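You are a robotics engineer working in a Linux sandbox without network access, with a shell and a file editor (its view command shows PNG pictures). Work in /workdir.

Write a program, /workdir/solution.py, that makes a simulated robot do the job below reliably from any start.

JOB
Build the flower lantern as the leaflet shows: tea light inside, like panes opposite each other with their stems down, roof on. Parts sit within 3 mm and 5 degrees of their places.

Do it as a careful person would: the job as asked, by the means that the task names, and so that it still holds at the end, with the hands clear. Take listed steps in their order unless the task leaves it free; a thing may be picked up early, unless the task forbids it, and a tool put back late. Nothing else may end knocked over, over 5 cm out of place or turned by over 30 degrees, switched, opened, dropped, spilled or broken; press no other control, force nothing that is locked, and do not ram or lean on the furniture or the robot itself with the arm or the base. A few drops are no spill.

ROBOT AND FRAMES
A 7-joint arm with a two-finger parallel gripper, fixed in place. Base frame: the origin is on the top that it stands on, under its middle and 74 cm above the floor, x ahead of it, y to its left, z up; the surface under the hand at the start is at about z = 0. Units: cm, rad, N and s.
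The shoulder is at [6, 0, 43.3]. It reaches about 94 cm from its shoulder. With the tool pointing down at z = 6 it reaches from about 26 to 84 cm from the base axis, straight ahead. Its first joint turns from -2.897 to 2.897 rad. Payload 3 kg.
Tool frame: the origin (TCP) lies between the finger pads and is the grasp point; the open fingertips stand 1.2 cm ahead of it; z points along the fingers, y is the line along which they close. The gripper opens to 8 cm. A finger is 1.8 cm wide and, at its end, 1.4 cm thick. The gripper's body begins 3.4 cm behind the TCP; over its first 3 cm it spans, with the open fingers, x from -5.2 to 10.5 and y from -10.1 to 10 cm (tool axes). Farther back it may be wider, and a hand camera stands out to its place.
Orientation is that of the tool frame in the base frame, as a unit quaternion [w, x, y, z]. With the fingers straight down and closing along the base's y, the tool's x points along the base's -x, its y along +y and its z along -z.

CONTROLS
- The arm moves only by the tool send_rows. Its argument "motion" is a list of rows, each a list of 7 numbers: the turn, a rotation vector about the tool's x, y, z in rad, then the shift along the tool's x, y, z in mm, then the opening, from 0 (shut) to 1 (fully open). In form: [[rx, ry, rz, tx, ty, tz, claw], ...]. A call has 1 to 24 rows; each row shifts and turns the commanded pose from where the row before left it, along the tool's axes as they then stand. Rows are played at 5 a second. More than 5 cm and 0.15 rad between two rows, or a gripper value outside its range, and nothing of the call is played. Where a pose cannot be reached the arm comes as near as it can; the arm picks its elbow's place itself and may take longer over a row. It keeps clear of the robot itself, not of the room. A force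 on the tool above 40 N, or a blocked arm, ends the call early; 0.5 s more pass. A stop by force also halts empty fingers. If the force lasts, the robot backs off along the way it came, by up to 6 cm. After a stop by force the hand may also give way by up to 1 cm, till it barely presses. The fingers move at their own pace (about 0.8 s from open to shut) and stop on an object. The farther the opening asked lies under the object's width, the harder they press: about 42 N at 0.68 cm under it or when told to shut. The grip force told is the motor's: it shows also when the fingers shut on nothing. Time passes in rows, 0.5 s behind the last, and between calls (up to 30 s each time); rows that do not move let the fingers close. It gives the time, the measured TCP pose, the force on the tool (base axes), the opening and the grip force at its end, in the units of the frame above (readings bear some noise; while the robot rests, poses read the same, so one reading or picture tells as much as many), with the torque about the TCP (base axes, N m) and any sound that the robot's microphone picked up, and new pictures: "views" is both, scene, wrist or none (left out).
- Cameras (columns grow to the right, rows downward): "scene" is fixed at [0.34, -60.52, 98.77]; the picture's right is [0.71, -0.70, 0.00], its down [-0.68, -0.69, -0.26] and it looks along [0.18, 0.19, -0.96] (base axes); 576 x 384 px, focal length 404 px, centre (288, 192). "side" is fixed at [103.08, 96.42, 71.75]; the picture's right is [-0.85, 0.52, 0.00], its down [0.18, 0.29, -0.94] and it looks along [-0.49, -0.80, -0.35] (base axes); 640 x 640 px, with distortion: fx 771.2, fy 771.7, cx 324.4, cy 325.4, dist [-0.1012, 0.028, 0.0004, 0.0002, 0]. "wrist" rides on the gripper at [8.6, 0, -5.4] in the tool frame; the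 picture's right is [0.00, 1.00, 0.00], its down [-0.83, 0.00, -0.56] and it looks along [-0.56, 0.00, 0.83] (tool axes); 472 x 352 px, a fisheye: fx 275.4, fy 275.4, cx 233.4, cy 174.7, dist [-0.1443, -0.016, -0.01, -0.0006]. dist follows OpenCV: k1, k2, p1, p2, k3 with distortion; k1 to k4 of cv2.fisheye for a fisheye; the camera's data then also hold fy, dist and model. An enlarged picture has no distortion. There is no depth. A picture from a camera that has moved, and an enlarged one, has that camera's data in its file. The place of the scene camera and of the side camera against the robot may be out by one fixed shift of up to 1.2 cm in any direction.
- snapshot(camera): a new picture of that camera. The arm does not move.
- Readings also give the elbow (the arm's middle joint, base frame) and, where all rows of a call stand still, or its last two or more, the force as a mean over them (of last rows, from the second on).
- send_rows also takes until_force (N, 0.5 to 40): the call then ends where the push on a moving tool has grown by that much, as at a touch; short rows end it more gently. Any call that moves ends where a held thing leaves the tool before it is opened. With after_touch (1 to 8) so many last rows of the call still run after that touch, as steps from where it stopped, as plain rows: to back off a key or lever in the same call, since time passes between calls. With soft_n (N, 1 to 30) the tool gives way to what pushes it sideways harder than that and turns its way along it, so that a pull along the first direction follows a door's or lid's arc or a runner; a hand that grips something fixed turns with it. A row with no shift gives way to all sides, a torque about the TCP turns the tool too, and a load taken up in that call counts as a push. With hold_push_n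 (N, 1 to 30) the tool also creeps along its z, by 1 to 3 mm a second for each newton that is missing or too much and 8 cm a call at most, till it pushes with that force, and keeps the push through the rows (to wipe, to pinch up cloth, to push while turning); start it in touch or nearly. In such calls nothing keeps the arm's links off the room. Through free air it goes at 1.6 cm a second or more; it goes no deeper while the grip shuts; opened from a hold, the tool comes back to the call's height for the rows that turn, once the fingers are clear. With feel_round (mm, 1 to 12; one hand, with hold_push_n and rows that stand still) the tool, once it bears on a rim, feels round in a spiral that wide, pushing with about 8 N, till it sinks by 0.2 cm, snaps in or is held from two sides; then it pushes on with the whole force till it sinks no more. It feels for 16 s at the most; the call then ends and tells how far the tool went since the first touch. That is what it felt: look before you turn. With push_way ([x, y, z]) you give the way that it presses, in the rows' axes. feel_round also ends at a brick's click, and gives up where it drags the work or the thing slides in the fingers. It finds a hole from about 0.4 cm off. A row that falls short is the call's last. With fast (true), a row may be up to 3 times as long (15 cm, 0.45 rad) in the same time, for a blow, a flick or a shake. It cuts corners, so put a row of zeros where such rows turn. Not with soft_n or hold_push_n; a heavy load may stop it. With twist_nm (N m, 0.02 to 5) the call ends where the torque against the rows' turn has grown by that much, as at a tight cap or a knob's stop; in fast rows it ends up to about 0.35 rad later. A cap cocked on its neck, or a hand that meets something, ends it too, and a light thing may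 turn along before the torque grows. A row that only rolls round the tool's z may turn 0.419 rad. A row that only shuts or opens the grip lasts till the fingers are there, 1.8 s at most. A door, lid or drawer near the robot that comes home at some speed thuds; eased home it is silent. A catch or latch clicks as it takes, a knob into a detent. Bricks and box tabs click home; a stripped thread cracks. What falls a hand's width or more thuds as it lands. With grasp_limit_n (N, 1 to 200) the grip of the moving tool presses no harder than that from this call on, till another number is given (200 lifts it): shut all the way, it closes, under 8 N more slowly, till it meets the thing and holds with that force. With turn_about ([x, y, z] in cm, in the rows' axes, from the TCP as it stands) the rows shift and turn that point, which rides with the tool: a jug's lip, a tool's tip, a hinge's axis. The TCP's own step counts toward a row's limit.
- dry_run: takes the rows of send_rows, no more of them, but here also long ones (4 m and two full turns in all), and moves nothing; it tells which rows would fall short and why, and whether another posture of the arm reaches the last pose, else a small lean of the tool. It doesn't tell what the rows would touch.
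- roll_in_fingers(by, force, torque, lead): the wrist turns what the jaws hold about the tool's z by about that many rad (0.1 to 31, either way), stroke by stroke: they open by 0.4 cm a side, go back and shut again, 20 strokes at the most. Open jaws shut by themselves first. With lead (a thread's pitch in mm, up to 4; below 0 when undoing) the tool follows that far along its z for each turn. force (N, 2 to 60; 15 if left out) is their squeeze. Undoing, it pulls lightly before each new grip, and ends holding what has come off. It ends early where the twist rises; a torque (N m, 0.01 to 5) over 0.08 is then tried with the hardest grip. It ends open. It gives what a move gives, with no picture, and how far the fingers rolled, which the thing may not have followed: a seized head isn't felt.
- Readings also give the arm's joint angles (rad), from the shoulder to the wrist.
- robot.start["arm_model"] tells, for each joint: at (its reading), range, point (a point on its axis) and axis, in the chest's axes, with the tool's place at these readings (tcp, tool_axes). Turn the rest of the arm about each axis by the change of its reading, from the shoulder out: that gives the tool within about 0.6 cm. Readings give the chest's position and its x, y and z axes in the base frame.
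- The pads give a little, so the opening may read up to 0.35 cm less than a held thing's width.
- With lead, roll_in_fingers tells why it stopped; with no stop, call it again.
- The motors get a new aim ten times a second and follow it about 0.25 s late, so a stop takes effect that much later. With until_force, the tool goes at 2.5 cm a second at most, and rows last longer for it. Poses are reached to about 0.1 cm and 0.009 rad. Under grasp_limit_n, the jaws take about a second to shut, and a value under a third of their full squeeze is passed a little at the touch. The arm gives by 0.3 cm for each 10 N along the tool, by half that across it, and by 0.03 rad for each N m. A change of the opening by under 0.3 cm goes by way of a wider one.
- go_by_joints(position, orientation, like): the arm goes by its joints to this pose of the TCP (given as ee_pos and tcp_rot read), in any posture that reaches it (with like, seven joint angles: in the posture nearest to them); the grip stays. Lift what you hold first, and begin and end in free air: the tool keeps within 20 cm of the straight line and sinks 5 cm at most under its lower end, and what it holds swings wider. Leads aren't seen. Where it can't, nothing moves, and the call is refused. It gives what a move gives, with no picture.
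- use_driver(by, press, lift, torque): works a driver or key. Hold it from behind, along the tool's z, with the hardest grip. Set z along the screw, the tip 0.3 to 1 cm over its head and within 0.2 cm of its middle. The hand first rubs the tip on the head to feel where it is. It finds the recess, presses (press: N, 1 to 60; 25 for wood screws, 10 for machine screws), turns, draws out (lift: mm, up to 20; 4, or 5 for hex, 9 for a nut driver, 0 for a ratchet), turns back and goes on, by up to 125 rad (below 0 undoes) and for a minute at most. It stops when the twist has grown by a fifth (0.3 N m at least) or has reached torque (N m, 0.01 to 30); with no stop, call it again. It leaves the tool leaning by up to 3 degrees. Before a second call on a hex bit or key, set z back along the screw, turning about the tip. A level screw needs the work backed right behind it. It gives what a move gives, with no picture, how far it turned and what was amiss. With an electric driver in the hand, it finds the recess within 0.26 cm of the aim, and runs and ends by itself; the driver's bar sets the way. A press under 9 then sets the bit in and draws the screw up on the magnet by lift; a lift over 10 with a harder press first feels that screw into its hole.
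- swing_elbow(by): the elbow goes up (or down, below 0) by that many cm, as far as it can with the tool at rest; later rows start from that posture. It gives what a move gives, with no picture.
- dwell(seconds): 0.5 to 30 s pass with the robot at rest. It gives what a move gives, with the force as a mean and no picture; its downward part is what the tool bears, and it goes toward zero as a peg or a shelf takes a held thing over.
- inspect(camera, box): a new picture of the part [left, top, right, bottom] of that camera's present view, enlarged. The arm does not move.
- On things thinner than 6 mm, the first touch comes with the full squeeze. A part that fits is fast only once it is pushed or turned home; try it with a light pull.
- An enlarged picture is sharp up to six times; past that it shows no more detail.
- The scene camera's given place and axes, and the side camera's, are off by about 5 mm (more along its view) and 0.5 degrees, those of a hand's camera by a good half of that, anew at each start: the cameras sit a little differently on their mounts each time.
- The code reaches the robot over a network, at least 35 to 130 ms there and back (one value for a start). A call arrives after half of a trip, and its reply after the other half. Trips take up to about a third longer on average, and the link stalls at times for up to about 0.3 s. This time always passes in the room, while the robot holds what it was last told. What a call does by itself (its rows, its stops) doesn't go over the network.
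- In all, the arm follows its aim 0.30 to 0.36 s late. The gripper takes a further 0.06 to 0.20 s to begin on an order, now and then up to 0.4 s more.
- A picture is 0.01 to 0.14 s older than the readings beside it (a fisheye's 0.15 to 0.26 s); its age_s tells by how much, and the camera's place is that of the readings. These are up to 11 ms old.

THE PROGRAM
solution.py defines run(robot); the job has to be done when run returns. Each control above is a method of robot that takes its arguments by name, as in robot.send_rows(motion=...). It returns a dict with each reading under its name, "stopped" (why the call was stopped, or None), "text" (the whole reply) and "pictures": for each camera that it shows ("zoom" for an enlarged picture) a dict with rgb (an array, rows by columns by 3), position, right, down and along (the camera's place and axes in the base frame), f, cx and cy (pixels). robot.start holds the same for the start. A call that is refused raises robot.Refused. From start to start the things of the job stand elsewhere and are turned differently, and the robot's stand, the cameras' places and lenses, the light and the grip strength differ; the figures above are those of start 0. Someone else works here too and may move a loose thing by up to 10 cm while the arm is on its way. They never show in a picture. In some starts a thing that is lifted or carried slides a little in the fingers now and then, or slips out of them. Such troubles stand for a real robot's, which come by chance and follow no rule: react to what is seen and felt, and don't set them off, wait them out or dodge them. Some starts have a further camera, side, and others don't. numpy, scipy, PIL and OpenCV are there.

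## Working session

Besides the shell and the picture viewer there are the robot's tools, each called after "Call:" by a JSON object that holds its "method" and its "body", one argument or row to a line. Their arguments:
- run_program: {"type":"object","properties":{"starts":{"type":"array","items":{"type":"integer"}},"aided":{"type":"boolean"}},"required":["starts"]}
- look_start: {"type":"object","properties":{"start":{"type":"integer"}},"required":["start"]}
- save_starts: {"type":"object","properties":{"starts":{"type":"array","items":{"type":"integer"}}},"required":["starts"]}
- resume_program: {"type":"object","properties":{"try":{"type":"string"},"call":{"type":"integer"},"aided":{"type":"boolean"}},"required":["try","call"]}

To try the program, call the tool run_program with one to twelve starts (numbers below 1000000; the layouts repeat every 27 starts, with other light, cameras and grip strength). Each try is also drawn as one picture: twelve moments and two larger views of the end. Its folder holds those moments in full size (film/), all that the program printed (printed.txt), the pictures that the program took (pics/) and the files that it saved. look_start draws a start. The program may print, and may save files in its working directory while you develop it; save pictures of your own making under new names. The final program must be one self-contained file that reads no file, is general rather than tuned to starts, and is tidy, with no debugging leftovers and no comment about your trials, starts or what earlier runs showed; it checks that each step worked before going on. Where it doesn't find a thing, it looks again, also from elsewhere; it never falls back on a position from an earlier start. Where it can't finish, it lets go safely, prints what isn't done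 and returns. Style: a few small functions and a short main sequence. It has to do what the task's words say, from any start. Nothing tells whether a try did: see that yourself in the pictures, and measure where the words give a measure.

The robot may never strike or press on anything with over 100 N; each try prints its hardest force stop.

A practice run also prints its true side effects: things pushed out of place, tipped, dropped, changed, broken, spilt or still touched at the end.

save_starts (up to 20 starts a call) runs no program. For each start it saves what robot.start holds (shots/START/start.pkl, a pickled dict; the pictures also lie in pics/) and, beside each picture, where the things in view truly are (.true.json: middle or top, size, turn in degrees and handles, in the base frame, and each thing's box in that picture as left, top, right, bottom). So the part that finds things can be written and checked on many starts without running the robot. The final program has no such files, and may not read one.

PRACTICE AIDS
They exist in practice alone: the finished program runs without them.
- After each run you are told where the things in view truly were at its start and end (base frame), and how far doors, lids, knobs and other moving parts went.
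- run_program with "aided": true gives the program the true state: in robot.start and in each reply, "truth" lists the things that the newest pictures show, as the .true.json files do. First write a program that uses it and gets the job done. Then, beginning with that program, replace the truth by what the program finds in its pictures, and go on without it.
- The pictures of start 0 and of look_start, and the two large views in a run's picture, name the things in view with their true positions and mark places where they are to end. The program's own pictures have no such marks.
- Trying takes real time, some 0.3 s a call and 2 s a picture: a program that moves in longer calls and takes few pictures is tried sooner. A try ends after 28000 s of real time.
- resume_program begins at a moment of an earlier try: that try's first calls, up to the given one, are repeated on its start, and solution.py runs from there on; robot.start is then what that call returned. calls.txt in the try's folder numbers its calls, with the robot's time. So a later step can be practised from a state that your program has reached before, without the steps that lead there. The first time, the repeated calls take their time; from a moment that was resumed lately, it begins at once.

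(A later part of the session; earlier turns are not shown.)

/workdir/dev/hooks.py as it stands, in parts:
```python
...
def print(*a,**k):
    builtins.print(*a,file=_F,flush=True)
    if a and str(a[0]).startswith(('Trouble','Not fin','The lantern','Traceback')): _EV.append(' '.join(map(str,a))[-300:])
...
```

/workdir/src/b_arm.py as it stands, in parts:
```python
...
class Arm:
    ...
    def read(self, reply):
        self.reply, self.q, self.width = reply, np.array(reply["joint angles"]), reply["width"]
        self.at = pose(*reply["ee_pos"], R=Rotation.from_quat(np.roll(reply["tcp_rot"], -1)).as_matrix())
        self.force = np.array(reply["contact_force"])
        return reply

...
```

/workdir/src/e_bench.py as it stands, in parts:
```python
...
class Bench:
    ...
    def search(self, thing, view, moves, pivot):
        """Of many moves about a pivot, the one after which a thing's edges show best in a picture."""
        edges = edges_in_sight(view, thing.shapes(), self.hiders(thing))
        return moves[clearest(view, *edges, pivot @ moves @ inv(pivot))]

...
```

Call:
{"method": "run_program", "body": {
  "starts": [40510,41503,42518,43510,44510,45511,46512,47512,48517,49494,50495,51496],
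  "aided": true
}}

```text
start 40510: the program ran to its end; ended at 532 s after 359 calls; force stops 0; side effects: none; picture: runs/020_start40510/film.png
truly, at the start (base frame, cm): slate lantern base middle [9.8, -28.1, 1.6], turned 4.0 degrees; battery tea light middle [27.9, -27.6, 1.9], turned 74.0 degrees; grooved post middle [24.2, -8.5, 7.2], turned -86.0 degrees; grooved post middle [30.1, -8.1, 7.2], turned 4.0 degrees; grooved post middle [24.6, -14.5, 7.2], turned 4.0 degrees; grooved post middle [30.6, -14.0, 7.2], turned 94.0 degrees; fern pane middle [20.1, -42.6, 6.1], turned -123.0 degrees; daisy pane middle [23.8, -45.0, 6.1], turned -123.0 degrees; fern pane middle [27.5, -47.4, 6.1], turned -123.0 degrees; daisy pane middle [31.2, -49.8, 6.1], turned -123.0 degrees; lantern roof middle [26.3, 11.6, 2.8], turned -70.0 degrees; lantern leaflet middle [52.1, -26.3, 13.3], turned -87.0 degrees; post holder middle [27.4, -11.3, 1.5], turned -86.0 degrees; pane holder middle [25.6, -46.2, 1.5], turned -123.0 degrees
truly, at the end (base frame, cm): slate lantern base middle [9.8, -28.1, 1.6], turned 4.0 degrees; battery tea light middle [9.8, -28.2, 4.5], turned 78.0 degrees; grooved post middle [14.3, -32.0, 7.1], turned 94.0 degrees; grooved post middle [13.7, -23.6, 7.1], turned -176.0 degrees; grooved post middle [5.3, -24.1, 7.1], turned -86.0 degrees; grooved post middle [5.9, -32.5, 7.1], turned 4.0 degrees; fern pane middle [9.5, -23.9, 7.9], turned -177.0 degrees; daisy pane middle [5.6, -28.3, 7.9], turned 94.0 degrees; fern pane middle [10.0, -32.3, 7.9], turned -176.0 degrees; daisy pane middle [14.0, -27.8, 7.9], turned -86.0 degrees; lantern roof middle [9.8, -28.1, 15.1], turned 3.0 degrees; pane holder middle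 [25.6, -46.2, 1.5], turned -123.0 degrees; post holder middle [27.4, -11.3, 1.5], turned -86.0 degrees
Trouble: there is no clear path
The lantern is built.

start 41503: the program ran to its end; ended at 1164 s after 1127 calls; force stops 0; side effects: none; picture: runs/020_start41503/film.png
truly, at the start (base frame, cm): slate lantern base middle [42.6, -29.6, 1.6], turned -67.0 degrees; battery tea light middle [83.4, -34.6, 1.9], turned -19.0 degrees; grooved post middle [22.0, -22.1, 7.2], turned -6.0 degrees; grooved post middle [22.6, -16.1, 7.2], turned 84.0 degrees; grooved post middle [27.9, -22.7, 7.2], turned 84.0 degrees; grooved post middle [28.6, -16.8, 7.2], turned 174.0 degrees; fern pane middle [66.1, -23.7, 6.1], turned -8.0 degrees; daisy pane middle [66.7, -19.4, 6.1], turned -8.0 degrees; fern pane middle [67.3, -15.0, 6.1], turned -8.0 degrees; daisy pane middle [68.0, -10.7, 6.1], turned -8.0 degrees; lantern roof middle [9.4, -24.3, 2.8], turned 4.0 degrees; post holder middle [25.3, -19.4, 1.5], turned -6.0 degrees
truly, at the end (base frame, cm): slate lantern base middle [42.6, -29.6, 1.6], turned -67.0 degrees; battery tea light middle [42.5, -29.5, 4.5], turned 75.0 degrees; grooved post middle [44.8, -24.1, 7.1], turned -157.0 degrees; grooved post middle [37.1, -27.3, 7.1], turned -67.0 degrees; grooved post middle [48.1, -31.8, 7.1], turned 113.0 degrees; grooved post middle [40.3, -35.0, 7.1], turned 23.0 degrees; fern pane middle [46.3, -43.5, 0.2], turned -136.0 degrees; daisy pane middle [46.4, -27.9, 7.9], turned -67.0 degrees; fern pane middle [40.9, -25.7, 7.9], turned -158.0 degrees; daisy pane middle [67.5, -10.4, 7.0], turned -8.0 degrees; lantern roof middle [9.4, -24.3, 2.8], turned 4.0 degrees; pane holder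 middle [66.3, -16.9, 1.5], turned -6.0 degrees; lantern leaflet middle [39.6, 9.6, 13.3], turned 9.0 degrees
Trouble: the arm was stopped on its way (the held thing left the tool; the commanded pose is now the measured one)
Trouble: the fern pane isn't seen in its seat
Trouble: the fern pane isn't seen in its seat
Trouble: the fern pane isn't seen in its seat
Trouble: the fern pane isn't seen in its seat
Trouble: the daisy pane doesn't go in
Trouble: the daisy pane doesn't go in
Trouble: the daisy pane doesn't go in
Trouble: the daisy pane doesn't go in
Trouble: the daisy pane doesn't go in
Trouble: the daisy pane doesn't go in
Not finished, as the daisy pane isn't in its place. Still to set in: daisy pane, roof

start 42518: the program ran to its end; ended at 577 s after 421 calls; force stops 0; side effects: none; picture: runs/020_start42518/film.png
truly, at the start (base frame, cm): slate lantern base middle [42.8, -22.2, 1.6], turned 174.0 degrees; battery tea light middle [85.1, -15.5, 1.9], turned -13.0 degrees; grooved post middle [23.1, -23.5, 7.2], turned -3.0 degrees; grooved post middle [23.5, -17.5, 7.2], turned 87.0 degrees; grooved post middle [29.1, -23.9, 7.2], turned 87.0 degrees; grooved post middle [29.5, -17.9, 7.2], turned 177.0 degrees; fern pane middle [57.0, -33.5, 6.1], turned -4.0 degrees; daisy pane middle [57.3, -29.1, 6.1], turned -4.0 degrees; fern pane middle [57.6, -24.7, 6.1], turned -4.0 degrees; daisy pane middle [58.0, -20.4, 6.1], turned -4.0 degrees; lantern roof middle [11.0, -23.8, 2.8], turned 13.0 degrees; lantern leaflet middle [42.0, 9.9, 13.3], turned 13.0 degrees; pane holder middle [57.5, -26.9, 1.5], turned -4.0 degrees; post holder middle [26.3, -20.7, 1.5], turned -3.0 degrees
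truly, at the end (base frame, cm): slate lantern base middle [42.8, -22.2, 1.6], turned 174.0 degrees; battery tea light middle [42.7, -22.2, 4.5], turned 41.0 degrees; grooved post middle [47.4, -18.5, 7.1], turned 174.0 degrees; grooved post middle [38.1, -25.9, 7.1], turned -6.0 degrees; grooved post middle [46.5, -26.8, 7.1], turned 85.0 degrees; grooved post middle [39.0, -17.6, 7.1], turned -96.0 degrees; fern pane middle [42.3, -26.4, 7.9], turned -6.0 degrees; daisy pane middle [46.9, -22.6, 7.9], turned -96.0 degrees; fern pane middle [43.2, -18.0, 7.9], turned -6.0 degrees; daisy pane middle [38.6, -21.8, 7.9], turned -96.0 degrees; lantern roof middle [42.8, -22.2, 15.1], turned -96.0 degrees; pane holder middle [57.5, -26.6, 1.5], turned -5.0 degrees; post holder middle [26.3, -20.7, 1.5], turned -3.0 degrees; lantern leaflet middle [42.0, 9.9, 13.3], turned 13.0 degrees
Trouble: the daisy pane isn't where it was
Trouble: the daisy pane isn't where it was
Trouble: the daisy pane isn't where it was
Trouble: the daisy pane isn't where it was
The lantern is built.

start 43510: the program ran to its end; ended at 538 s after 345 calls; force stops 0; side effects: none; picture: runs/020_start43510/film.png
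truly, at the start (base frame, cm): slate lantern base middle [32.7, 12.8, 1.6], turned -176.0 degrees; battery tea light middle [47.4, 8.7, 1.9], turned -35.0 degrees; grooved post middle [25.5, -9.5, 7.2], turned 49.0 degrees; grooved post middle [20.9, -5.6, 7.2], turned 139.0 degrees; grooved post middle [29.4, -4.9, 7.2], turned 139.0 degrees; grooved post middle [24.8, -1.0, 7.2], turned -131.0 degrees; fern pane middle [56.2, 23.8, 6.1], turned 61.0 degrees; daisy pane middle [52.4, 25.9, 6.1], turned 61.0 degrees; fern pane middle [48.5, 28.0, 6.1], turned 61.0 degrees; daisy pane middle [44.7, 30.2, 6.1], turned 61.0 degrees; lantern roof middle [15.2, -18.8, 2.8], turned 31.0 degrees; post holder middle [25.1, -5.3, 1.5], turned 49.0 degrees
truly, at the end (base frame, cm): slate lantern base middle [32.7, 12.8, 1.6], turned -176.0 degrees; battery tea light middle [32.7, 12.8, 4.5], turned -74.0 degrees; grooved post middle [37.2, 8.9, 7.1], turned 94.0 degrees; grooved post middle [36.6, 17.3, 7.1], turned -176.0 degrees; grooved post middle [28.2, 16.6, 7.1], turned -85.0 degrees; grooved post middle [28.8, 8.3, 7.1], turned 4.0 degrees; fern pane middle [33.0, 8.6, 7.9], turned 5.0 degrees; daisy pane middle [36.9, 13.0, 7.9], turned 94.0 degrees; fern pane middle [32.4, 17.0, 7.9], turned -176.0 degrees; daisy pane middle [28.5, 12.5, 7.9], turned 94.0 degrees; lantern roof middle [32.7, 12.7, 15.1], turned 5.0 degrees; lantern leaflet middle [23.8, 34.0, 13.3], turned 57.0 degrees; post holder middle [25.1, -5.3, 1.5], turned 49.0 degrees; pane holder middle [50.4, 27.0, 1.5], turned 61.0 degrees
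Trouble: there is no clear path
The lantern is built.

start 44510: the program ran to its end; ended at 511 s after 329 calls; force stops 0; side effects: none; picture: runs/020_start44510/film.png
truly, at the start (base frame, cm): slate lantern base middle [23.5, -44.2, 1.6], turned -17.0 degrees; battery tea light middle [20.9, -80.6, 1.9], turned 48.0 degrees; grooved post middle [14.4, -22.4, 7.2], turned -102.0 degrees; grooved post middle [20.3, -23.6, 7.2], turned -12.0 degrees; grooved post middle [13.2, -28.3, 7.2], turned -12.0 degrees; grooved post middle [19.1, -29.5, 7.2], turned 78.0 degrees; fern pane middle [7.1, -62.6, 6.1], turned -94.0 degrees; daisy pane middle [11.5, -62.9, 6.1], turned -94.0 degrees; fern pane middle [15.9, -63.2, 6.1], turned -94.0 degrees; daisy pane middle [20.2, -63.5, 6.1], turned -94.0 degrees; lantern roof middle [24.8, -10.8, 2.8], turned -81.0 degrees; lantern leaflet middle [53.6, -46.0, 13.3], turned -98.0 degrees; post holder middle [16.7, -25.9, 1.5], turned -102.0 degrees; pane holder middle [13.7, -63.1, 1.5], turned -94.0 degrees
truly, at the end (base frame, cm): slate lantern base middle [23.5, -44.2, 1.6], turned -17.0 degrees; battery tea light middle [23.4, -44.2, 4.5], turned 142.0 degrees; grooved post middle [20.7, -39.0, 7.1], turned -108.0 degrees; grooved post middle [26.3, -49.5, 7.1], turned 73.0 degrees; grooved post middle [18.3, -47.0, 7.1], turned -17.0 degrees; grooved post middle [28.7, -41.4, 7.1], turned 163.0 degrees; fern pane middle [24.7, -40.2, 7.9], turned -17.0 degrees; daisy pane middle [19.5, -43.0, 7.9], turned -107.0 degrees; fern pane middle [22.3, -48.2, 7.9], turned -17.0 degrees; daisy pane middle [27.5, -45.4, 7.9], turned -107.0 degrees; lantern roof middle [23.6, -44.2,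 15.1], turned -17.0 degrees; post holder middle [16.7, -25.9, 1.5], turned -102.0 degrees; pane holder middle [13.7, -63.1, 1.5], turned -94.0 degrees; lantern leaflet middle [53.6, -46.0, 13.3], turned -98.0 degrees
Trouble: there is no clear path
The lantern is built.

start 45511: the program ran to its end; ended at 484 s after 333 calls; force stops 0; side effects: none; picture: runs/020_start45511/film.png
truly, at the start (base frame, cm): slate lantern base middle [43.7, -14.8, 1.6], turned -14.0 degrees; battery tea light middle [80.1, -27.1, 1.9], turned 164.0 degrees; grooved post middle [29.4, -0.8, 7.2], turned -29.0 degrees; grooved post middle [32.3, 4.4, 7.2], turned 61.0 degrees; grooved post middle [34.7, -3.7, 7.2], turned 61.0 degrees; grooved post middle [37.6, 1.6, 7.2], turned 151.0 degrees; fern pane middle [50.0, -42.3, 6.1], turned -10.0 degrees; daisy pane middle [50.8, -38.0, 6.1], turned -10.0 degrees; fern pane middle [51.6, -33.6, 6.1], turned -10.0 degrees; daisy pane middle [52.3, -29.3, 6.1], turned -10.0 degrees; lantern roof middle [22.4, 11.5, 2.8], turned -38.0 degrees; pane holder middle [51.2, -35.8, 1.5], turned -10.0 degrees; post holder middle [33.5, 0.4, 1.5], turned -29.0 degrees; lantern leaflet middle [61.3, 8.8, 13.3], turned -65.0 degrees
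truly, at the end (base frame, cm): slate lantern base middle [43.7, -14.8, 1.6], turned -14.0 degrees; battery tea light middle [43.7, -14.9, 4.5], turned -137.0 degrees; grooved post middle [40.6, -9.7, 7.1], turned -104.0 degrees; grooved post middle [38.6, -17.9, 7.1], turned -14.0 degrees; grooved post middle [48.8, -11.7, 7.1], turned 166.0 degrees; grooved post middle [46.8, -19.9, 7.1], turned 76.0 degrees; fern pane middle [42.7, -18.9, 7.9], turned -14.0 degrees; daisy pane middle [47.8, -15.8, 7.9], turned 76.0 degrees; fern pane middle [44.8, -10.7, 7.9], turned -14.0 degrees; daisy pane middle [39.6, -13.8, 7.9], turned 76.0 degrees; lantern roof middle [43.6, -14.8, 15.1], turned 166.0 degrees; post holder middle [33.5, 0.4, 1.5], turned -29.0 degrees; pane holder middle [51.2, -35.8, 1.5], turned -10.0 degrees; lantern leaflet middle [61.3, 8.8, 13.3], turned -65.0 degrees
The lantern is built.

start 46512: the program ran to its end; ended at 511 s after 352 calls; force stops 0; side effects: none; picture: runs/020_start46512/film.png
truly, at the start (base frame, cm): slate lantern base middle [34.4, 39.1, 1.6], turned 58.0 degrees; battery tea light middle [1.0, 72.3, 1.9], turned -132.0 degrees; grooved post middle [14.0, 27.7, 7.2], turned 106.0 degrees; grooved post middle [8.3, 26.0, 7.2], turned -164.0 degrees; grooved post middle [12.4, 33.4, 7.2], turned -164.0 degrees; grooved post middle [6.6, 31.7, 7.2], turned -74.0 degrees; fern pane middle [24.2, 65.6, 6.1], turned 121.0 degrees; daisy pane middle [20.5, 63.3, 6.1], turned 121.0 degrees; fern pane middle [16.7, 61.0, 6.1], turned 121.0 degrees; daisy pane middle [12.9, 58.7, 6.1], turned 121.0 degrees; lantern roof middle [28.6, 21.1, 2.8], turned 88.0 degrees; post holder middle [10.3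, 29.7, 1.5], turned 106.0 degrees; pane holder middle [18.6, 62.2, 1.5], turned 121.0 degrees
truly, at the end (base frame, cm): slate lantern base middle [34.4, 39.1, 1.6], turned 58.0 degrees; battery tea light middle [34.3, 39.1, 4.5], turned 165.0 degrees; grooved post middle [33.1, 44.9, 7.1], turned -122.0 degrees; grooved post middle [35.7, 33.4, 7.1], turned 58.0 degrees; grooved post middle [40.2, 40.5, 7.1], turned 148.0 degrees; grooved post middle [28.6, 37.8, 7.1], turned -32.0 degrees; fern pane middle [32.1, 35.6, 7.9], turned -32.0 degrees; daisy pane middle [37.9, 36.9, 7.9], turned 58.0 degrees; fern pane middle [36.6, 42.7, 7.9], turned 148.0 degrees; daisy pane middle [30.8, 41.3, 7.9], turned 57.0 degrees; lantern roof middle [34.3, 39.2, 15.1], turned 148.0 degrees; post holder middle [10.3, 29.7, 1.5], turned 106.0 degrees; pane holder middle [18.6, 62.2, 1.5], turned 121.0 degrees
Trouble: the daisy pane has slipped out
The lantern is built.

start 47512: the program ran to its end; ended at 535 s after 340 calls; force stops 0; side effects: none; picture: runs/020_start47512/film.png
truly, at the start (base frame, cm): slate lantern base middle [39.3, 6.8, 1.6], turned 133.0 degrees; battery tea light middle [72.3, 31.7, 1.9], turned 67.0 degrees; grooved post middle [21.5, 26.1, 7.2], turned 24.0 degrees; grooved post middle [19.0, 31.6, 7.2], turned 114.0 degrees; grooved post middle [27.0, 28.6, 7.2], turned 114.0 degrees; grooved post middle [24.5, 34.1, 7.2], turned -156.0 degrees; fern pane middle [50.7, 22.1, 6.1], turned -19.0 degrees; daisy pane middle [52.1, 26.2, 6.1], turned -19.0 degrees; fern pane middle [53.6, 30.4, 6.1], turned -19.0 degrees; daisy pane middle [55.0, 34.6, 6.1], turned -19.0 degrees; lantern roof middle [5.9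, 31.4, 2.8], turned -16.0 degrees; post holder middle [23.0, 30.1, 1.5], turned 24.0 degrees; lantern leaflet middle [43.6, 50.2, 13.3], turned -1.0 degrees
truly, at the end (base frame, cm): slate lantern base middle [39.3, 6.8, 1.6], turned 133.0 degrees; battery tea light middle [39.2, 6.8, 4.5], turned -25.0 degrees; grooved post middle [33.4, 7.0, 7.1], turned -47.0 degrees; grooved post middle [39.1, 0.9, 7.1], turned 43.0 degrees; grooved post middle [39.6, 12.8, 7.1], turned -137.0 degrees; grooved post middle [45.3, 6.6, 7.1], turned 133.0 degrees; fern pane middle [36.5, 9.9, 7.9], turned -137.0 degrees; daisy pane middle [36.2, 3.9, 7.9], turned -47.0 degrees; fern pane middle [42.2, 3.8, 7.9], turned 42.0 degrees; daisy pane middle [42.4, 9.8, 7.9], turned -47.0 degrees; lantern roof middle [39.3, 6.7, 15.1], turned 133.0 degrees; pane holder middle [52.8, 28.3, 1.5], turned -19.0 degrees; post holder middle [23.0, 30.1, 1.5], turned 24.0 degrees
Trouble: the tea light isn't where it was
The lantern is built.

start 48517: the program ran to its end; ended at 622 s after 396 calls; force stops 0; side effects: none; picture: runs/020_start48517/film.png
truly, at the start (base frame, cm): slate lantern base middle [17.0, -39.5, 1.6], turned 158.0 degrees; battery tea light middle [23.2, -75.3, 1.9], turned -138.0 degrees; grooved post middle [20.7, -17.8, 7.2], turned -89.0 degrees; grooved post middle [26.7, -17.6, 7.2], turned 1.0 degrees; grooved post middle [20.9, -23.8, 7.2], turned 1.0 degrees; grooved post middle [26.9, -23.6, 7.2], turned 91.0 degrees; fern pane middle [15.9, -63.6, 6.1], turned -89.0 degrees; daisy pane middle [20.3, -63.6, 6.1], turned -89.0 degrees; fern pane middle [24.7, -63.5, 6.1], turned -89.0 degrees; daisy pane middle [29.1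, -63.4, 6.1], turned -89.0 degrees; lantern roof middle [26.0, -3.5, 2.8], turned -110.0 degrees; lantern leaflet middle [47.6, -35.1, 13.3], turned -82.0 degrees; pane holder middle [22.5, -63.5, 1.5], turned -89.0 degrees; post holder middle [23.8, -20.7, 1.5], turned -89.0 degrees
truly, at the end (base frame, cm): slate lantern base middle [17.0, -39.5, 1.6], turned 158.0 degrees; battery tea light middle [16.9, -39.6, 4.5], turned -71.0 degrees; grooved post middle [14.7, -34.1, 7.1], turned -112.0 degrees; grooved post middle [11.6, -41.9, 7.1], turned -22.0 degrees; grooved post middle [22.5, -37.2, 7.1], turned 158.0 degrees; grooved post middle [19.3, -45.0, 7.1], turned 68.0 degrees; fern pane middle [18.6, -35.7, 7.9], turned -22.0 degrees; daisy pane middle [13.1, -38.0, 7.9], turned -112.0 degrees; fern pane middle [15.5, -43.5, 7.9], turned -22.0 degrees; daisy pane middle [20.9, -41.1, 7.9], turned -112.0 degrees; lantern roof middle [17.0, -39.5, 15.1], turned 69.0 degrees; post holder middle [23.8, -20.7, 1.5], turned -89.0 degrees; lantern leaflet middle [47.6, -35.1, 13.3], turned -82.0 degrees; pane holder middle [22.5, -63.5, 1.5], turned -89.0 degrees
Trouble: the tea light isn't where it was
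Trouble: the fingers don't get round the tea light
The lantern is built.

start 49494: the program ran to its end; ended at 537 s after 341 calls; force stops 0; side effects: none; picture: runs/020_start49494/film.png
truly, at the start (base frame, cm): slate lantern base middle [47.1, -11.7, 1.6], turned 9.0 degrees; battery tea light middle [77.1, 15.5, 1.9], turned -173.0 degrees; grooved post middle [24.2, -15.0, 7.2], turned 47.0 degrees; grooved post middle [19.8, -10.9, 7.2], turned 137.0 degrees; grooved post middle [28.3, -10.6, 7.2], turned 137.0 degrees; grooved post middle [23.9, -6.5, 7.2], turned -133.0 degrees; fern pane middle [67.0, 5.6, 6.1], turned 72.0 degrees; daisy pane middle [62.8, 7.0, 6.1], turned 72.0 degrees; fern pane middle [58.6, 8.4, 6.1], turned 72.0 degrees; daisy pane middle [54.4, 9.7, 6.1], turned 72.0 degrees; lantern roof middle [23.9, -36.8, 2.8], turned 35.0 degrees; post holder middle [24.0, -10.8, 1.5], turned 47.0 degrees; thick washer middle [-11.0, -44.5, 4.0], turned 45.0 degrees
truly, at the end (base frame, cm): slate lantern base middle [47.1, -11.7, 1.6], turned 9.0 degrees; battery tea light middle [47.1, -11.6, 4.5], turned 120.0 degrees; grooved post middle [42.3, -8.2, 7.1], turned -81.0 degrees; grooved post middle [43.7, -16.5, 7.1], turned 9.0 degrees; grooved post middle [50.6, -6.9, 7.1], turned -171.0 degrees; grooved post middle [52.0, -15.2, 7.1], turned 99.0 degrees; fern pane middle [47.8, -15.9, 7.9], turned 9.0 degrees; daisy pane middle [51.3, -11.0, 7.9], turned 99.0 degrees; fern pane middle [46.4, -7.5, 7.9], turned 10.0 degrees; daisy pane middle [43.0, -12.4, 7.9], turned 99.0 degrees; lantern roof middle [47.2, -11.7, 15.1], turned 99.0 degrees; post holder middle [24.0, -10.8, 1.5], turned 47.0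 degrees; pane holder middle [60.7, 7.7, 1.5], turned 72.0 degrees; lantern leaflet middle [32.1, 24.4, 13.3], turned 29.0 degrees
The lantern is built.

start 50495: the program ran to its end; ended at 484 s after 309 calls; force stops 0; side effects: none; picture: runs/020_start50495/film.png
truly, at the start (base frame, cm): slate lantern base middle [37.6, 8.9, 1.6], turned 177.0 degrees; battery tea light middle [51.8, 26.4, 1.9], turned -138.0 degrees; grooved post middle [18.1, 15.3, 7.2], turned -14.0 degrees; grooved post middle [19.6, 21.2, 7.2], turned 76.0 degrees; grooved post middle [24.0, 13.9, 7.2], turned 76.0 degrees; grooved post middle [25.4, 19.7, 7.2], turned 166.0 degrees; fern pane middle [66.9, 7.4, 6.1], turned 13.0 degrees; daisy pane middle [65.9, 11.6, 6.1], turned 13.0 degrees; fern pane middle [64.9, 15.9, 6.1], turned 13.0 degrees; daisy pane middle [63.9, 20.2, 6.1], turned 13.0 degrees; lantern roof middle [6.4, 32.4, 2.8], turned -6.0 degrees; lantern leaflet middle [39.8, 47.3, 13.3], turned 6.0 degrees; post holder middle [21.8, 17.5, 1.5], turned -14.0 degrees
truly, at the end (base frame, cm): slate lantern base middle [37.6, 8.9, 1.6], turned 177.0 degrees; battery tea light middle [37.6, 8.9, 4.5], turned 168.0 degrees; grooved post middle [41.6, 4.5, 7.1], turned 87.0 degrees; grooved post middle [33.2, 5.0, 7.1], turned -3.0 degrees; grooved post middle [33.6, 13.3, 7.1], turned -93.0 degrees; grooved post middle [42.0, 12.9, 7.1], turned 177.0 degrees; fern pane middle [37.4, 4.7, 7.9], turned -3.0 degrees; daisy pane middle [33.4, 9.1, 7.9], turned -93.0 degrees; fern pane middle [37.8, 13.1, 7.9], turned -3.0 degrees; daisy pane middle [41.8, 8.7, 7.9], turned 87.0 degrees; lantern roof middle [37.7, 9.0, 15.1], turned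 -3.0 degrees; post holder middle [21.8, 17.5, 1.5], turned -14.0 degrees; pane holder middle [65.4, 13.8, 1.5], turned 13.0 degrees; lantern leaflet middle [39.8, 47.3, 13.3], turned 6.0 degrees
The lantern is built.

start 51496: the program ran to its end; ended at 488 s after 328 calls; force stops 0; side effects: none; picture: runs/020_start51496/film.png
truly, at the start (base frame, cm): slate lantern base middle [51.8, -5.9, 1.6], turned 31.0 degrees; battery tea light middle [68.0, -2.2, 1.9], turned 71.0 degrees; grooved post middle [39.1, -30.2, 7.2], turned 25.0 degrees; grooved post middle [36.5, -24.7, 7.2], turned 115.0 degrees; grooved post middle [44.5, -27.6, 7.2], turned 115.0 degrees; grooved post middle [42.0, -22.2, 7.2], turned -155.0 degrees; fern pane middle [60.2, 10.7, 6.1], turned 44.0 degrees; daisy pane middle [57.2, 13.8, 6.1], turned 44.0 degrees; fern pane middle [54.1, 17.0, 6.1], turned 44.0 degrees; daisy pane middle [51.1, 20.2, 6.1], turned 44.0 degrees; lantern roof middle [12.8, -23.4, 2.8], turned 36.0 degrees; post holder middle [40.5, -26.2, 1.5], turned 25.0 degrees
truly, at the end (base frame, cm): slate lantern base middle [51.8, -5.9, 1.6], turned 31.0 degrees; battery tea light middle [51.8, -5.9, 4.5], turned 72.0 degrees; grooved post middle [50.4, -11.6, 7.1], turned 31.0 degrees; grooved post middle [46.1, -4.4, 7.1], turned -59.0 degrees; grooved post middle [57.6, -7.3, 7.1], turned 121.0 degrees; grooved post middle [53.3, -0.1, 7.1], turned -149.0 degrees; fern pane middle [54.0, -9.5, 7.9], turned 31.0 degrees; daisy pane middle [55.4, -3.7, 7.9], turned 122.0 degrees; fern pane middle [49.7, -2.3, 7.9], turned 31.0 degrees; daisy pane middle [48.3, -8.1, 7.9], turned -59.0 degrees; lantern roof middle [51.9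, -5.8, 15.1], turned -149.0 degrees; pane holder middle [55.6, 15.4, 1.5], turned 44.0 degrees; post holder middle [40.5, -26.2, 1.5], turned 25.0 degrees; lantern leaflet middle [29.8, 25.3, 13.3], turned 49.0 degrees
The lantern is built.
```

```bash
cd /workdir && for s in 40510 43510 44510; do echo "--$s"; grep -B4 "no clear path" runs/020_start$s/log.txt | cut -c1-190; done; echo --42518; grep -B2 "daisy pane isn't where" runs/020_start42518/log.txt | grep LOC | cut -c1-200;  grep "PLAN_GRIP daisy\|LOC pick daisy\|take_stock.*-20\.\|take_stock.*-19\." runs/020_start42518/log.txt | cut -c1-200 | tail -16; echo --48517; grep -B7 "get round" runs/020_start48517/log.txt | cut -c1-220
```

```text
--40510
   199 send 282.2 [27.51, -47.33, 9.25] F [ 0.4 -0.2 -0.4] T [0.0, 0.0, 0.01] w 2.07 0.0  
   200 send 283.7 [27.52, -47.33, 9.24] F [ 0.2  0.1 -0. ] T [0.01, -0.01, -0.01] w 0.39 20.5  
   201 send 286.0 [27.48, -47.36, 13.73] F [ 0.5 -0.8 -0.9] T [0.0, -0.01, 0.03] w 0.39 21.0  
LOC see_held fern pane ok 0.81 pic [48] f327 [ 27.5 -47.4  10.6] d [ 0.05 -0.02  0.02] [-0.001  0.003  0.007] ERR [0.13 0.02 0.06] yaw 0.6 tilt 0
Trouble: there is no clear path
--43510
   233 send 353.6 [48.47, 28.13, 10.23] F [0.1 0.  0.2] T [0.02, 0.01, 0.0] w 2.08 0.1  
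   234 send 355.1 [48.46, 28.12, 10.22] F [-0.1 -0.1  0. ] T [0.01, 0.03, -0.03] w 0.37 32.0  
   235 send 357.5 [48.28, 28.2, 14.64] F [-0.6  1.  -0.4] T [-0.03, 0.0, -0.01] w 0.37 32.1  
LOC see_held fern pane ok 0.84 pic [55] f324 [48.2 28.2 10.5] d [-0.03 -0.   -0.  ] [-0.003 -0.003  0.003] ERR [-0.07 -0.01 -0.03] yaw 0.1 tilt 0
Trouble: there is no clear path
--44510
   200 send 299.3 [15.86, -63.27, 9.27] F [0.1 0.1 0.3] T [-0.02, -0.01, -0.01] w 0.38 23.7  
   201 send 301.7 [15.84, -63.28, 13.74] F [-1.2  0.2 -0.5] T [-0.02, 0.01, 0.05] w 0.38 23.7  
LOC see_held fern pane ok 0.86 pic [48] f317 [ 15.9 -63.2   9. ] d [ 0.2  -0.04 -1.54] [-0.002 -0.004 -0.006] ERR [0.05 0.04 0.18] yaw -0.1 tilt 0
   203 send 303.5 [15.79, -63.29, 15.19] F [ 0.   0.7 -0.8] T [-0.01, 0.02, -0.04] w 0.38 24.0  
Trouble: there is no clear path
--42518
LOC pick daisy pane NO 0.46 pic [71] f462 [ 57.9 -20.4   6. ] d [0. 0. 0.] [ 0.  0. -0.] ERR [-0.19 -0.07 -0.05] yaw 1.3 tilt 2
LOC pick daisy pane NO 0.46 pic [78] f459 [ 58.1 -20.2   6. ] d [-0. -0.  0.] [-0.  0.  0.] ERR [ 0.04  0.09 -0.05] yaw -0.1 tilt 2
LOC pick daisy pane NO 0.50 pic [85] f463 [ 58.1 -20.2   6. ] d [ 0. -0.  0.] [0. 0. 0.] ERR [ 0.03  0.12 -0.05] yaw -0.4 tilt 2
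LOC pick daisy pane NO 0.49 pic [92] f512 [ 58.2 -20.2   6. ] d [0. 0. 0.] [0. 0. 0.] ERR [ 0.08  0.11 -0.05] yaw -0.1 tilt 2
PLAN_GRIP daisy pane h 8.5 lean 0.00 q [-1.34  0.88  0.82  1.97 -0.92  0.75 -3.03]
LOC pick daisy pane ok 0.79 pic [66] f462 [ 57.4 -29.    6.1] d [0.07 0.12 0.  ] [-0.     0.    -0.028] ERR [ 0.06  0.12 -0.04] yaw -1.6 tilt 0
PLAN_GRIP daisy pane h 8.5 lean 0.00 q [-0.92  0.64  0.5   2.13 -0.61  0.52 -3.03]
LOC pick daisy pane NO 0.46 pic [71] f462 [ 57.9 -20.4   6. ] d [0. 0. 0.] [ 0.  0. -0.] ERR [-0.19 -0.07 -0.05] yaw 1.3 tilt 2
LOC take_stock fern pane ok 0.77 pic [77] f513 [ 58.1 -20.2   6. ] d [ 0.02 -0.05  0.  ] [0.003 0.001 0.003] ERR [ 0.04  0.09 -0.05] yaw -0.1 tilt 2
PLAN_GRIP daisy pane h 8.5 lean 0.00 q [-0.88  0.63  0.47  2.13 -0.57  0.51 -3.03]
LOC pick daisy pane NO 0.46 pic [78] f459 [ 58.1 -20.2   6. ] d [-0. -0.  0.] [-0.  0.  0.] ERR [ 0.04  0.09 -0.05] yaw -0.1 tilt 2
LOC take_stock fern pane ok 0.76 pic [84] f516 [ 58.1 -20.2   6. ] d [ 0.02 -0.05 -0.  ] [ 0.003  0.001 -0.002] ERR [ 0.03  0.12 -0.05] yaw -0.4 tilt 2
PLAN_GRIP daisy pane h 8.5 lean 0.00 q [-0.87  0.63  0.46  2.13 -0.56  0.51 -3.03]
LOC pick daisy pane NO 0.50 pic [85] f463 [ 58.1 -20.2   6. ] d [ 0. -0.  0.] [0. 0. 0.] ERR [ 0.03  0.12 -0.05] yaw -0.4 tilt 2
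LOC take_stock fern pane ok 0.68 pic [91] f516 [ 58.2 -20.2   6. ] d [ 0.05 -0.05  0.  ] [0.004 0.002 0.003] ERR [ 0.08  0.11 -0.05] yaw -0.1 tilt 2
PLAN_GRIP daisy pane h 9.4 lean 0.20 q [-0.85  0.58  0.39  2.25 -0.61  0.21 -3.01]
LOC pick daisy pane NO 0.49 pic [92] f512 [ 58.2 -20.2   6. ] d [0. 0. 0.] [0. 0. 0.] ERR [ 0.08  0.11 -0.05] yaw -0.1 tilt 2
LOC take_stock fern pane ok 0.86 pic [98] f514 [ 58.1 -20.2   6. ] d [-0.01  0.09  0.  ] [ 0.049 -0.003  0.008] ERR [-0.04  0.07 -0.06] yaw 0.2 tilt 2
PLAN_GRIP daisy pane h 8.5 lean 0.00 q [-1.01  0.67  0.59  2.12 -0.62  0.54 -3.03]
LOC pick daisy pane ok 0.88 pic [99] f461 [ 58.1 -20.3   6. ] d [ 0.08 -0.06 -0.  ] [-0.001  0.    -0.01 ] ERR [ 0.04  0.01 -0.06] yaw -0.3 tilt 2
--48517
   93 go_b 126.8 [26.59, -76.19, 18.5] F [-0.4 -0.7  0.2] T [0.01, -0.02, 0.02] w 5.42 0.1 q [-1.17  0.96 -0.22  1.35  0.91  0.63  0.62] dq 0.03  
   94 go_b 129.2 [30.93, -79.35, 14.52] F [-0.1  0.  -0.8] T [0.03, 0.0, 0.01] w 5.42 0.1 q [-1.05  1.18 -0.35  1.13  1.38  0.53  1.67] dq 0.02  
   95 go_b 130.5 [30.97, -79.4, 6.51] F [-0.5  0.7  0.3] T [-0.01, -0.02, -0.04] w 5.42 0.2 q [-1.08  1.41 -0.36  0.91  1.44  0.52  1.66] dq 0.04  
   96 send 131.7 [30.97, -79.4, 6.52] F [-0.2  0.2  0. ] T [0.01, -0.03, 0.0] w 5.42 0.0  
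LOC pick tea light ok 0.96 pic [35] f395 [ 31.4 -80.3   1.9] d [-0.11 -0.52  0.  ] [ 0. -0.  0.] ERR [-0.05  0.02 -0.  ] yaw -1.8 tilt 0
   98 send 133.1 [31.02, -79.97, 5.8] F [-0.9 -0.1  0. ] T [-0.04, 0.01, 0.02] w 5.42 0.1  
   99 send 135.3 [30.99, -79.81, 3.39] F [-0.4 -1.2  0.4] T [0.14, -0.02, 0.0] w 5.42 0.0 stopped in row 8: the force on the tool changed by as much a 
Trouble: the fingers don't get round the tea light
```

```bash
cd /workdir && grep -B6 "left the tool; the commanded pose is now the measured" runs/020_start41503/log.txt | cut -c1-200;  grep "LOC at_home fern\|LOWER\|see_held daisy" runs/020_start41503/log.txt | sed -n '6,200p' | cut -c1-190 | awk 'NR<=34' ; echo --46512; grep -B5 "slipped" runs/020_start46512/log.txt | cut -c1-200
```

```text
   219 send 310.3 [66.17, -23.8, 9.34] F [ 0.1  0.1 -0. ] T [-0.01, 0.01, 0.0] w 0.4 32.2  
   220 send 312.6 [66.05, -23.86, 13.62] F [-0.3 -0.2 -1.2] T [-0.01, -0.01, 0.02] w 0.33 31.9  
LOC see_held fern pane ok 0.73 pic [53] f312 [ 65.9 -23.8   8.2] d [-0.2  -0.03 -2.15] [ 0.     0.009 -0.   ] ERR [-0.12 -0.01  0.17] yaw -0.1 tilt 0
   222 send 314.5 [66.05, -23.81, 16.0] F [ 0.3  0.6 -1. ] T [-0.03, -0.03, -0.03] w 0.33 31.8  
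   223 go_b 315.7 [66.03, -23.8, 19.92] F [ 0.2  0.1 -0.8] T [0.03, 0.01, 0.0] w 0.33 31.9 q [-0.37  0.6  -0.    1.84  0.01  0.7  -0.25] dq 0.00  
   224 go_b 318.1 [44.22, -33.48, 31.16] F [ 0.6  0.  -0.9] T [0.02, 0.02, 0.01] w 0.02 24.7 q [-1.07  0.05  0.35  2.35 -0.02  0.74 -1.09] dq 0.08 the held thing left the tool; the commanded pose is n
Trouble: the arm was stopped on its way (the held thing left the tool; the commanded pose is now the measured one)
LOWER True tea light [ 0.02 -0.04  0.07] yaw -0.1 up [ 0.003 -0.002]
LOWER True post [-0.05  0.01 -0.05] yaw 0.2 up [ 0.002 -0.002]
LOWER True post [-0.03 -0.04 -0.04] yaw -0.2 up [-0.001 -0.001]
LOWER True post [ 0.05  0.   -0.05] yaw -0.1 up [ 0.    -0.002]
LOWER True post [ 0.01 -0.03 -0.06] yaw 0.1 up [-0.006 -0.   ]
READ_FLOWER True daisy pane [ 66.7 -19.4   6. ]
READ_FLOWER True fern pane [ 67.3 -15.    6. ]
READ_FLOWER True daisy pane [ 68.  -10.7   6. ]
LOC at_home fern pane NO 0.00 pic [62] f849 [ 44.1 -33.5   7.8] d [-0.  0.  0.] [0. 0. 0.] ERR [-2.18 10.05  7.65] yaw -21.7 tilt 90
LOC at_home fern pane NO 0.23 pic [63] f987 [ 44.1 -33.5   7.8] d [-0.  0.  0.] [0. 0. 0.] ERR [-2.18 10.05  7.65] yaw -21.7 tilt 90
LOC at_home fern pane NO 0.25 pic [64] f820 [ 44.1 -33.5   7.8] d [-0.  0.  0.] [0. 0. 0.] ERR [-2.18 10.05  7.65] yaw -21.7 tilt 90
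LOC at_home fern pane NO 0.34 pic [65] f834 [ 44.1 -33.5   7.8] d [-0.  0.  0.] [0. 0. 0.] ERR [-2.18 10.05  7.65] yaw -21.7 tilt 90
READ_FLOWER True daisy pane [ 66.8 -19.4   6. ]
READ_FLOWER True fern pane [ 67.4 -15.    6. ]
READ_FLOWER True daisy pane [ 68.  -10.7   6. ]
LOC at_home fern pane NO 0.00 pic [74] f867 [ 44.1 -33.4   7.8] d [-0. -0.  0.] [0. 0. 0.] ERR [-2.15 10.08  7.65] yaw -21.5 tilt 90
LOC at_home fern pane NO 0.22 pic [75] f982 [ 44.1 -33.4   7.8] d [-0. -0.  0.] [0. 0. 0.] ERR [-2.15 10.08  7.65] yaw -21.5 tilt 90
LOC at_home fern pane NO 0.26 pic [76] f826 [ 44.1 -33.4   7.8] d [-0. -0.  0.] [0. 0. 0.] ERR [-2.15 10.08  7.65] yaw -21.5 tilt 90
LOC at_home fern pane NO 0.34 pic [77] f837 [ 44.1 -33.4   7.8] d [-0. -0.  0.] [0. 0. 0.] ERR [-2.15 10.08  7.65] yaw -21.5 tilt 90
READ_FLOWER True daisy pane [ 66.7 -19.4   6. ]
READ_FLOWER True fern pane [ 67.3 -15.    6. ]
READ_FLOWER True daisy pane [ 68.  -10.7   6. ]
LOC at_home fern pane NO 0.00 pic [86] f863 [ 44.1 -33.4   7.8] d [-0.  0.  0.] [0. 0. 0.] ERR [-2.16 10.12  7.65] yaw -21.6 tilt 90
LOC at_home fern pane NO 0.23 pic [87] f982 [ 44.1 -33.4   7.8] d [-0.  0.  0.] [0. 0. 0.] ERR [-2.16 10.12  7.65] yaw -21.6 tilt 90
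LOC at_home fern pane NO 0.25 pic [88] f829 [ 44.1 -33.4   7.8] d [-0.  0.  0.] [0. 0. 0.] ERR [-2.16 10.12  7.65] yaw -21.6 tilt 90
LOC at_home fern pane NO 0.23 pic [89] f837 [ 44.1 -33.4   7.8] d [-0.  0.  0.] [0. 0. 0.] ERR [-2.16 10.12  7.65] yaw -21.6 tilt 90
READ_FLOWER True daisy pane [ 66.7 -19.4   6. ]
READ_FLOWER True fern pane [ 67.4 -15.1   6. ]
READ_FLOWER True daisy pane [ 68.  -10.7   6. ]
LOC at_home fern pane NO 0.00 pic [98] f858 [ 44.1 -33.5   7.8] d [-0. -0.  0.] [0. 0. 0.] ERR [-2.17 10.02  7.65] yaw -21.6 tilt 90
LOC at_home fern pane NO 0.21 pic [99] f982 [ 44.1 -33.5   7.8] d [-0. -0.  0.] [0. 0. 0.] ERR [-2.17 10.02  7.65] yaw -21.6 tilt 90
LOC at_home fern pane NO 0.25 pic [100] f827 [ 44.1 -33.5   7.8] d [-0. -0.  0.] [0. 0. 0.] ERR [-2.17 10.02  7.65] yaw -21.6 tilt 90
LOC at_home fern pane NO 0.35 pic [101] f844 [ 44.1 -33.5   7.8] d [-0. -0.  0.] [0. 0. 0.] ERR [-2.17 10.02  7.65] yaw -21.6 tilt 90
READ_FLOWER True daisy pane [ 66.7 -19.4   6. ]
--46512
LOC pick daisy pane ok 0.85 pic [67] f466 [12.9 58.8  6.1] d [-0.06 -0.01  0.  ] [ 0.001 -0.     0.004] ERR [-0.03  0.09 -0.05] yaw 0.1 tilt 0
   275 send 396.3 [12.95, 58.75, 13.0] F [ 0.3  0.1 -0.6] T [0.01, 0.01, 0.01] w 2.08 0.1  
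   276 send 398.8 [12.81, 58.84, 9.4] F [0.1 0.5 1.2] T [0.03, 0.02, 0.02] w 2.08 0.1  
   277 send 400.5 [12.81, 58.83, 9.39] F [0.1 0.  0. ] T [0.04, 0.0, 0.02] w 0.4 22.1  
   278 send 403.3 [12.89, 58.78, 13.63] F [0.4 0.6 0.1] T [0.0, -0.02, -0.02] w 0.0 17.2 stopped in row 8: the held thing left the tool; the commande 
Trouble: the daisy pane has slipped out
```

```bash
cd /workdir && cat > dev/slides.py <<'E'
import re,sys,numpy as np
n=0
for d in sys.argv[1:]:
    try: lines=open(d+'/log.txt').read().split('\n')
    except FileNotFoundError: continue
    n+=1; picks=[]; g=0
    for l in lines:
        if l.startswith('LOC pick') and ' ok ' in l: picks.append([l.split(' ok ')[0].split()[-1][:4]])
        m=re.match(r'LOC see_held .*? ok .*? d \[(.*?)\] \[(.*?)\]',l)
        if m and picks: picks[-1].append(round(-float(m.group(1).split()[2]),1))
        if 'forced' in l and picks: picks[-1].append('forced')
        if 'left the tool' in l and picks and not l.startswith('Tr'): picks[-1].append('OUT')
        m=re.search(r' w 1\.[78]\d* ([\d.]+)',l)
        if m: g=float(m.group(1))
    ev=[(i,p[:5]) for i,p in enumerate(picks) if any(x=='OUT' or (x!='forced' and abs(x)>0.35) for x in p[1:])]
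    if ev: print(d[5:],'grip',g,*[f"{i}:{p}" for i,p in ev])
print(n,'runs')
E
python3 dev/slides.py runs/01[2-9]_* runs/020_* | sed "s/'//g" | cut -c1-250
```

```text
012_start5 grip 37.0 8:[roof, OUT]
014_start10 grip 21.2 3:[post, 1.0, -0.0, 0.0] 5:[pane, -0.4, 0.6] 9:[roof, 0.1, OUT]
014_start4 grip 33.4 8:[pane, -0.3, 0.5]
015_start16 grip 29.7 6:[pane, 1.6, 0.9]
015_start20 grip 25.9 1:[post, OUT] 5:[post, 2.1, 0.1, 0.1, 0.0]
017_start3001 grip 30.9 1:[ligh, -0.0, -0.5, -0.0, -0.0]
017_start5019 grip 31.0 6:[pane, 1.5, 0.0]
017_start6022 grip 42.1 5:[pane, 0.4, 0.0] 8:[pane, 0.3, -0.4]
017_start8025 grip 35.7 5:[pane, -0.3, 0.4]
018_start26012 grip 31.1 8:[pane, 1.5, 1.6]
019_start30001 grip 23.9 5:[post, 0.0, 0.0, forced, 1.0] 12:[roof, 0.0, OUT]
019_start31009 grip 41.2 5:[post, 0.0, -0.0, forced, 1.1] 7:[pane, 1.7, forced]
019_start32021 grip 33.2 5:[post, -0.0, -0.0, forced, 1.1]
019_start33004 grip 25.7 5:[post, 1.3, 1.4, forced, 2.1]
019_start34016 grip 29.3 5:[post, 0.0, -0.0, forced, 1.1]
020_start41503 grip 32.4 5:[pane, 2.1, OUT] 8:[pane, 2.1, 2.2, 2.2, -0.0]
020_start44510 grip 23.5 5:[pane, 1.5, 1.8]
020_start46512 grip 21.9 8:[pane, OUT]
56 runs
```

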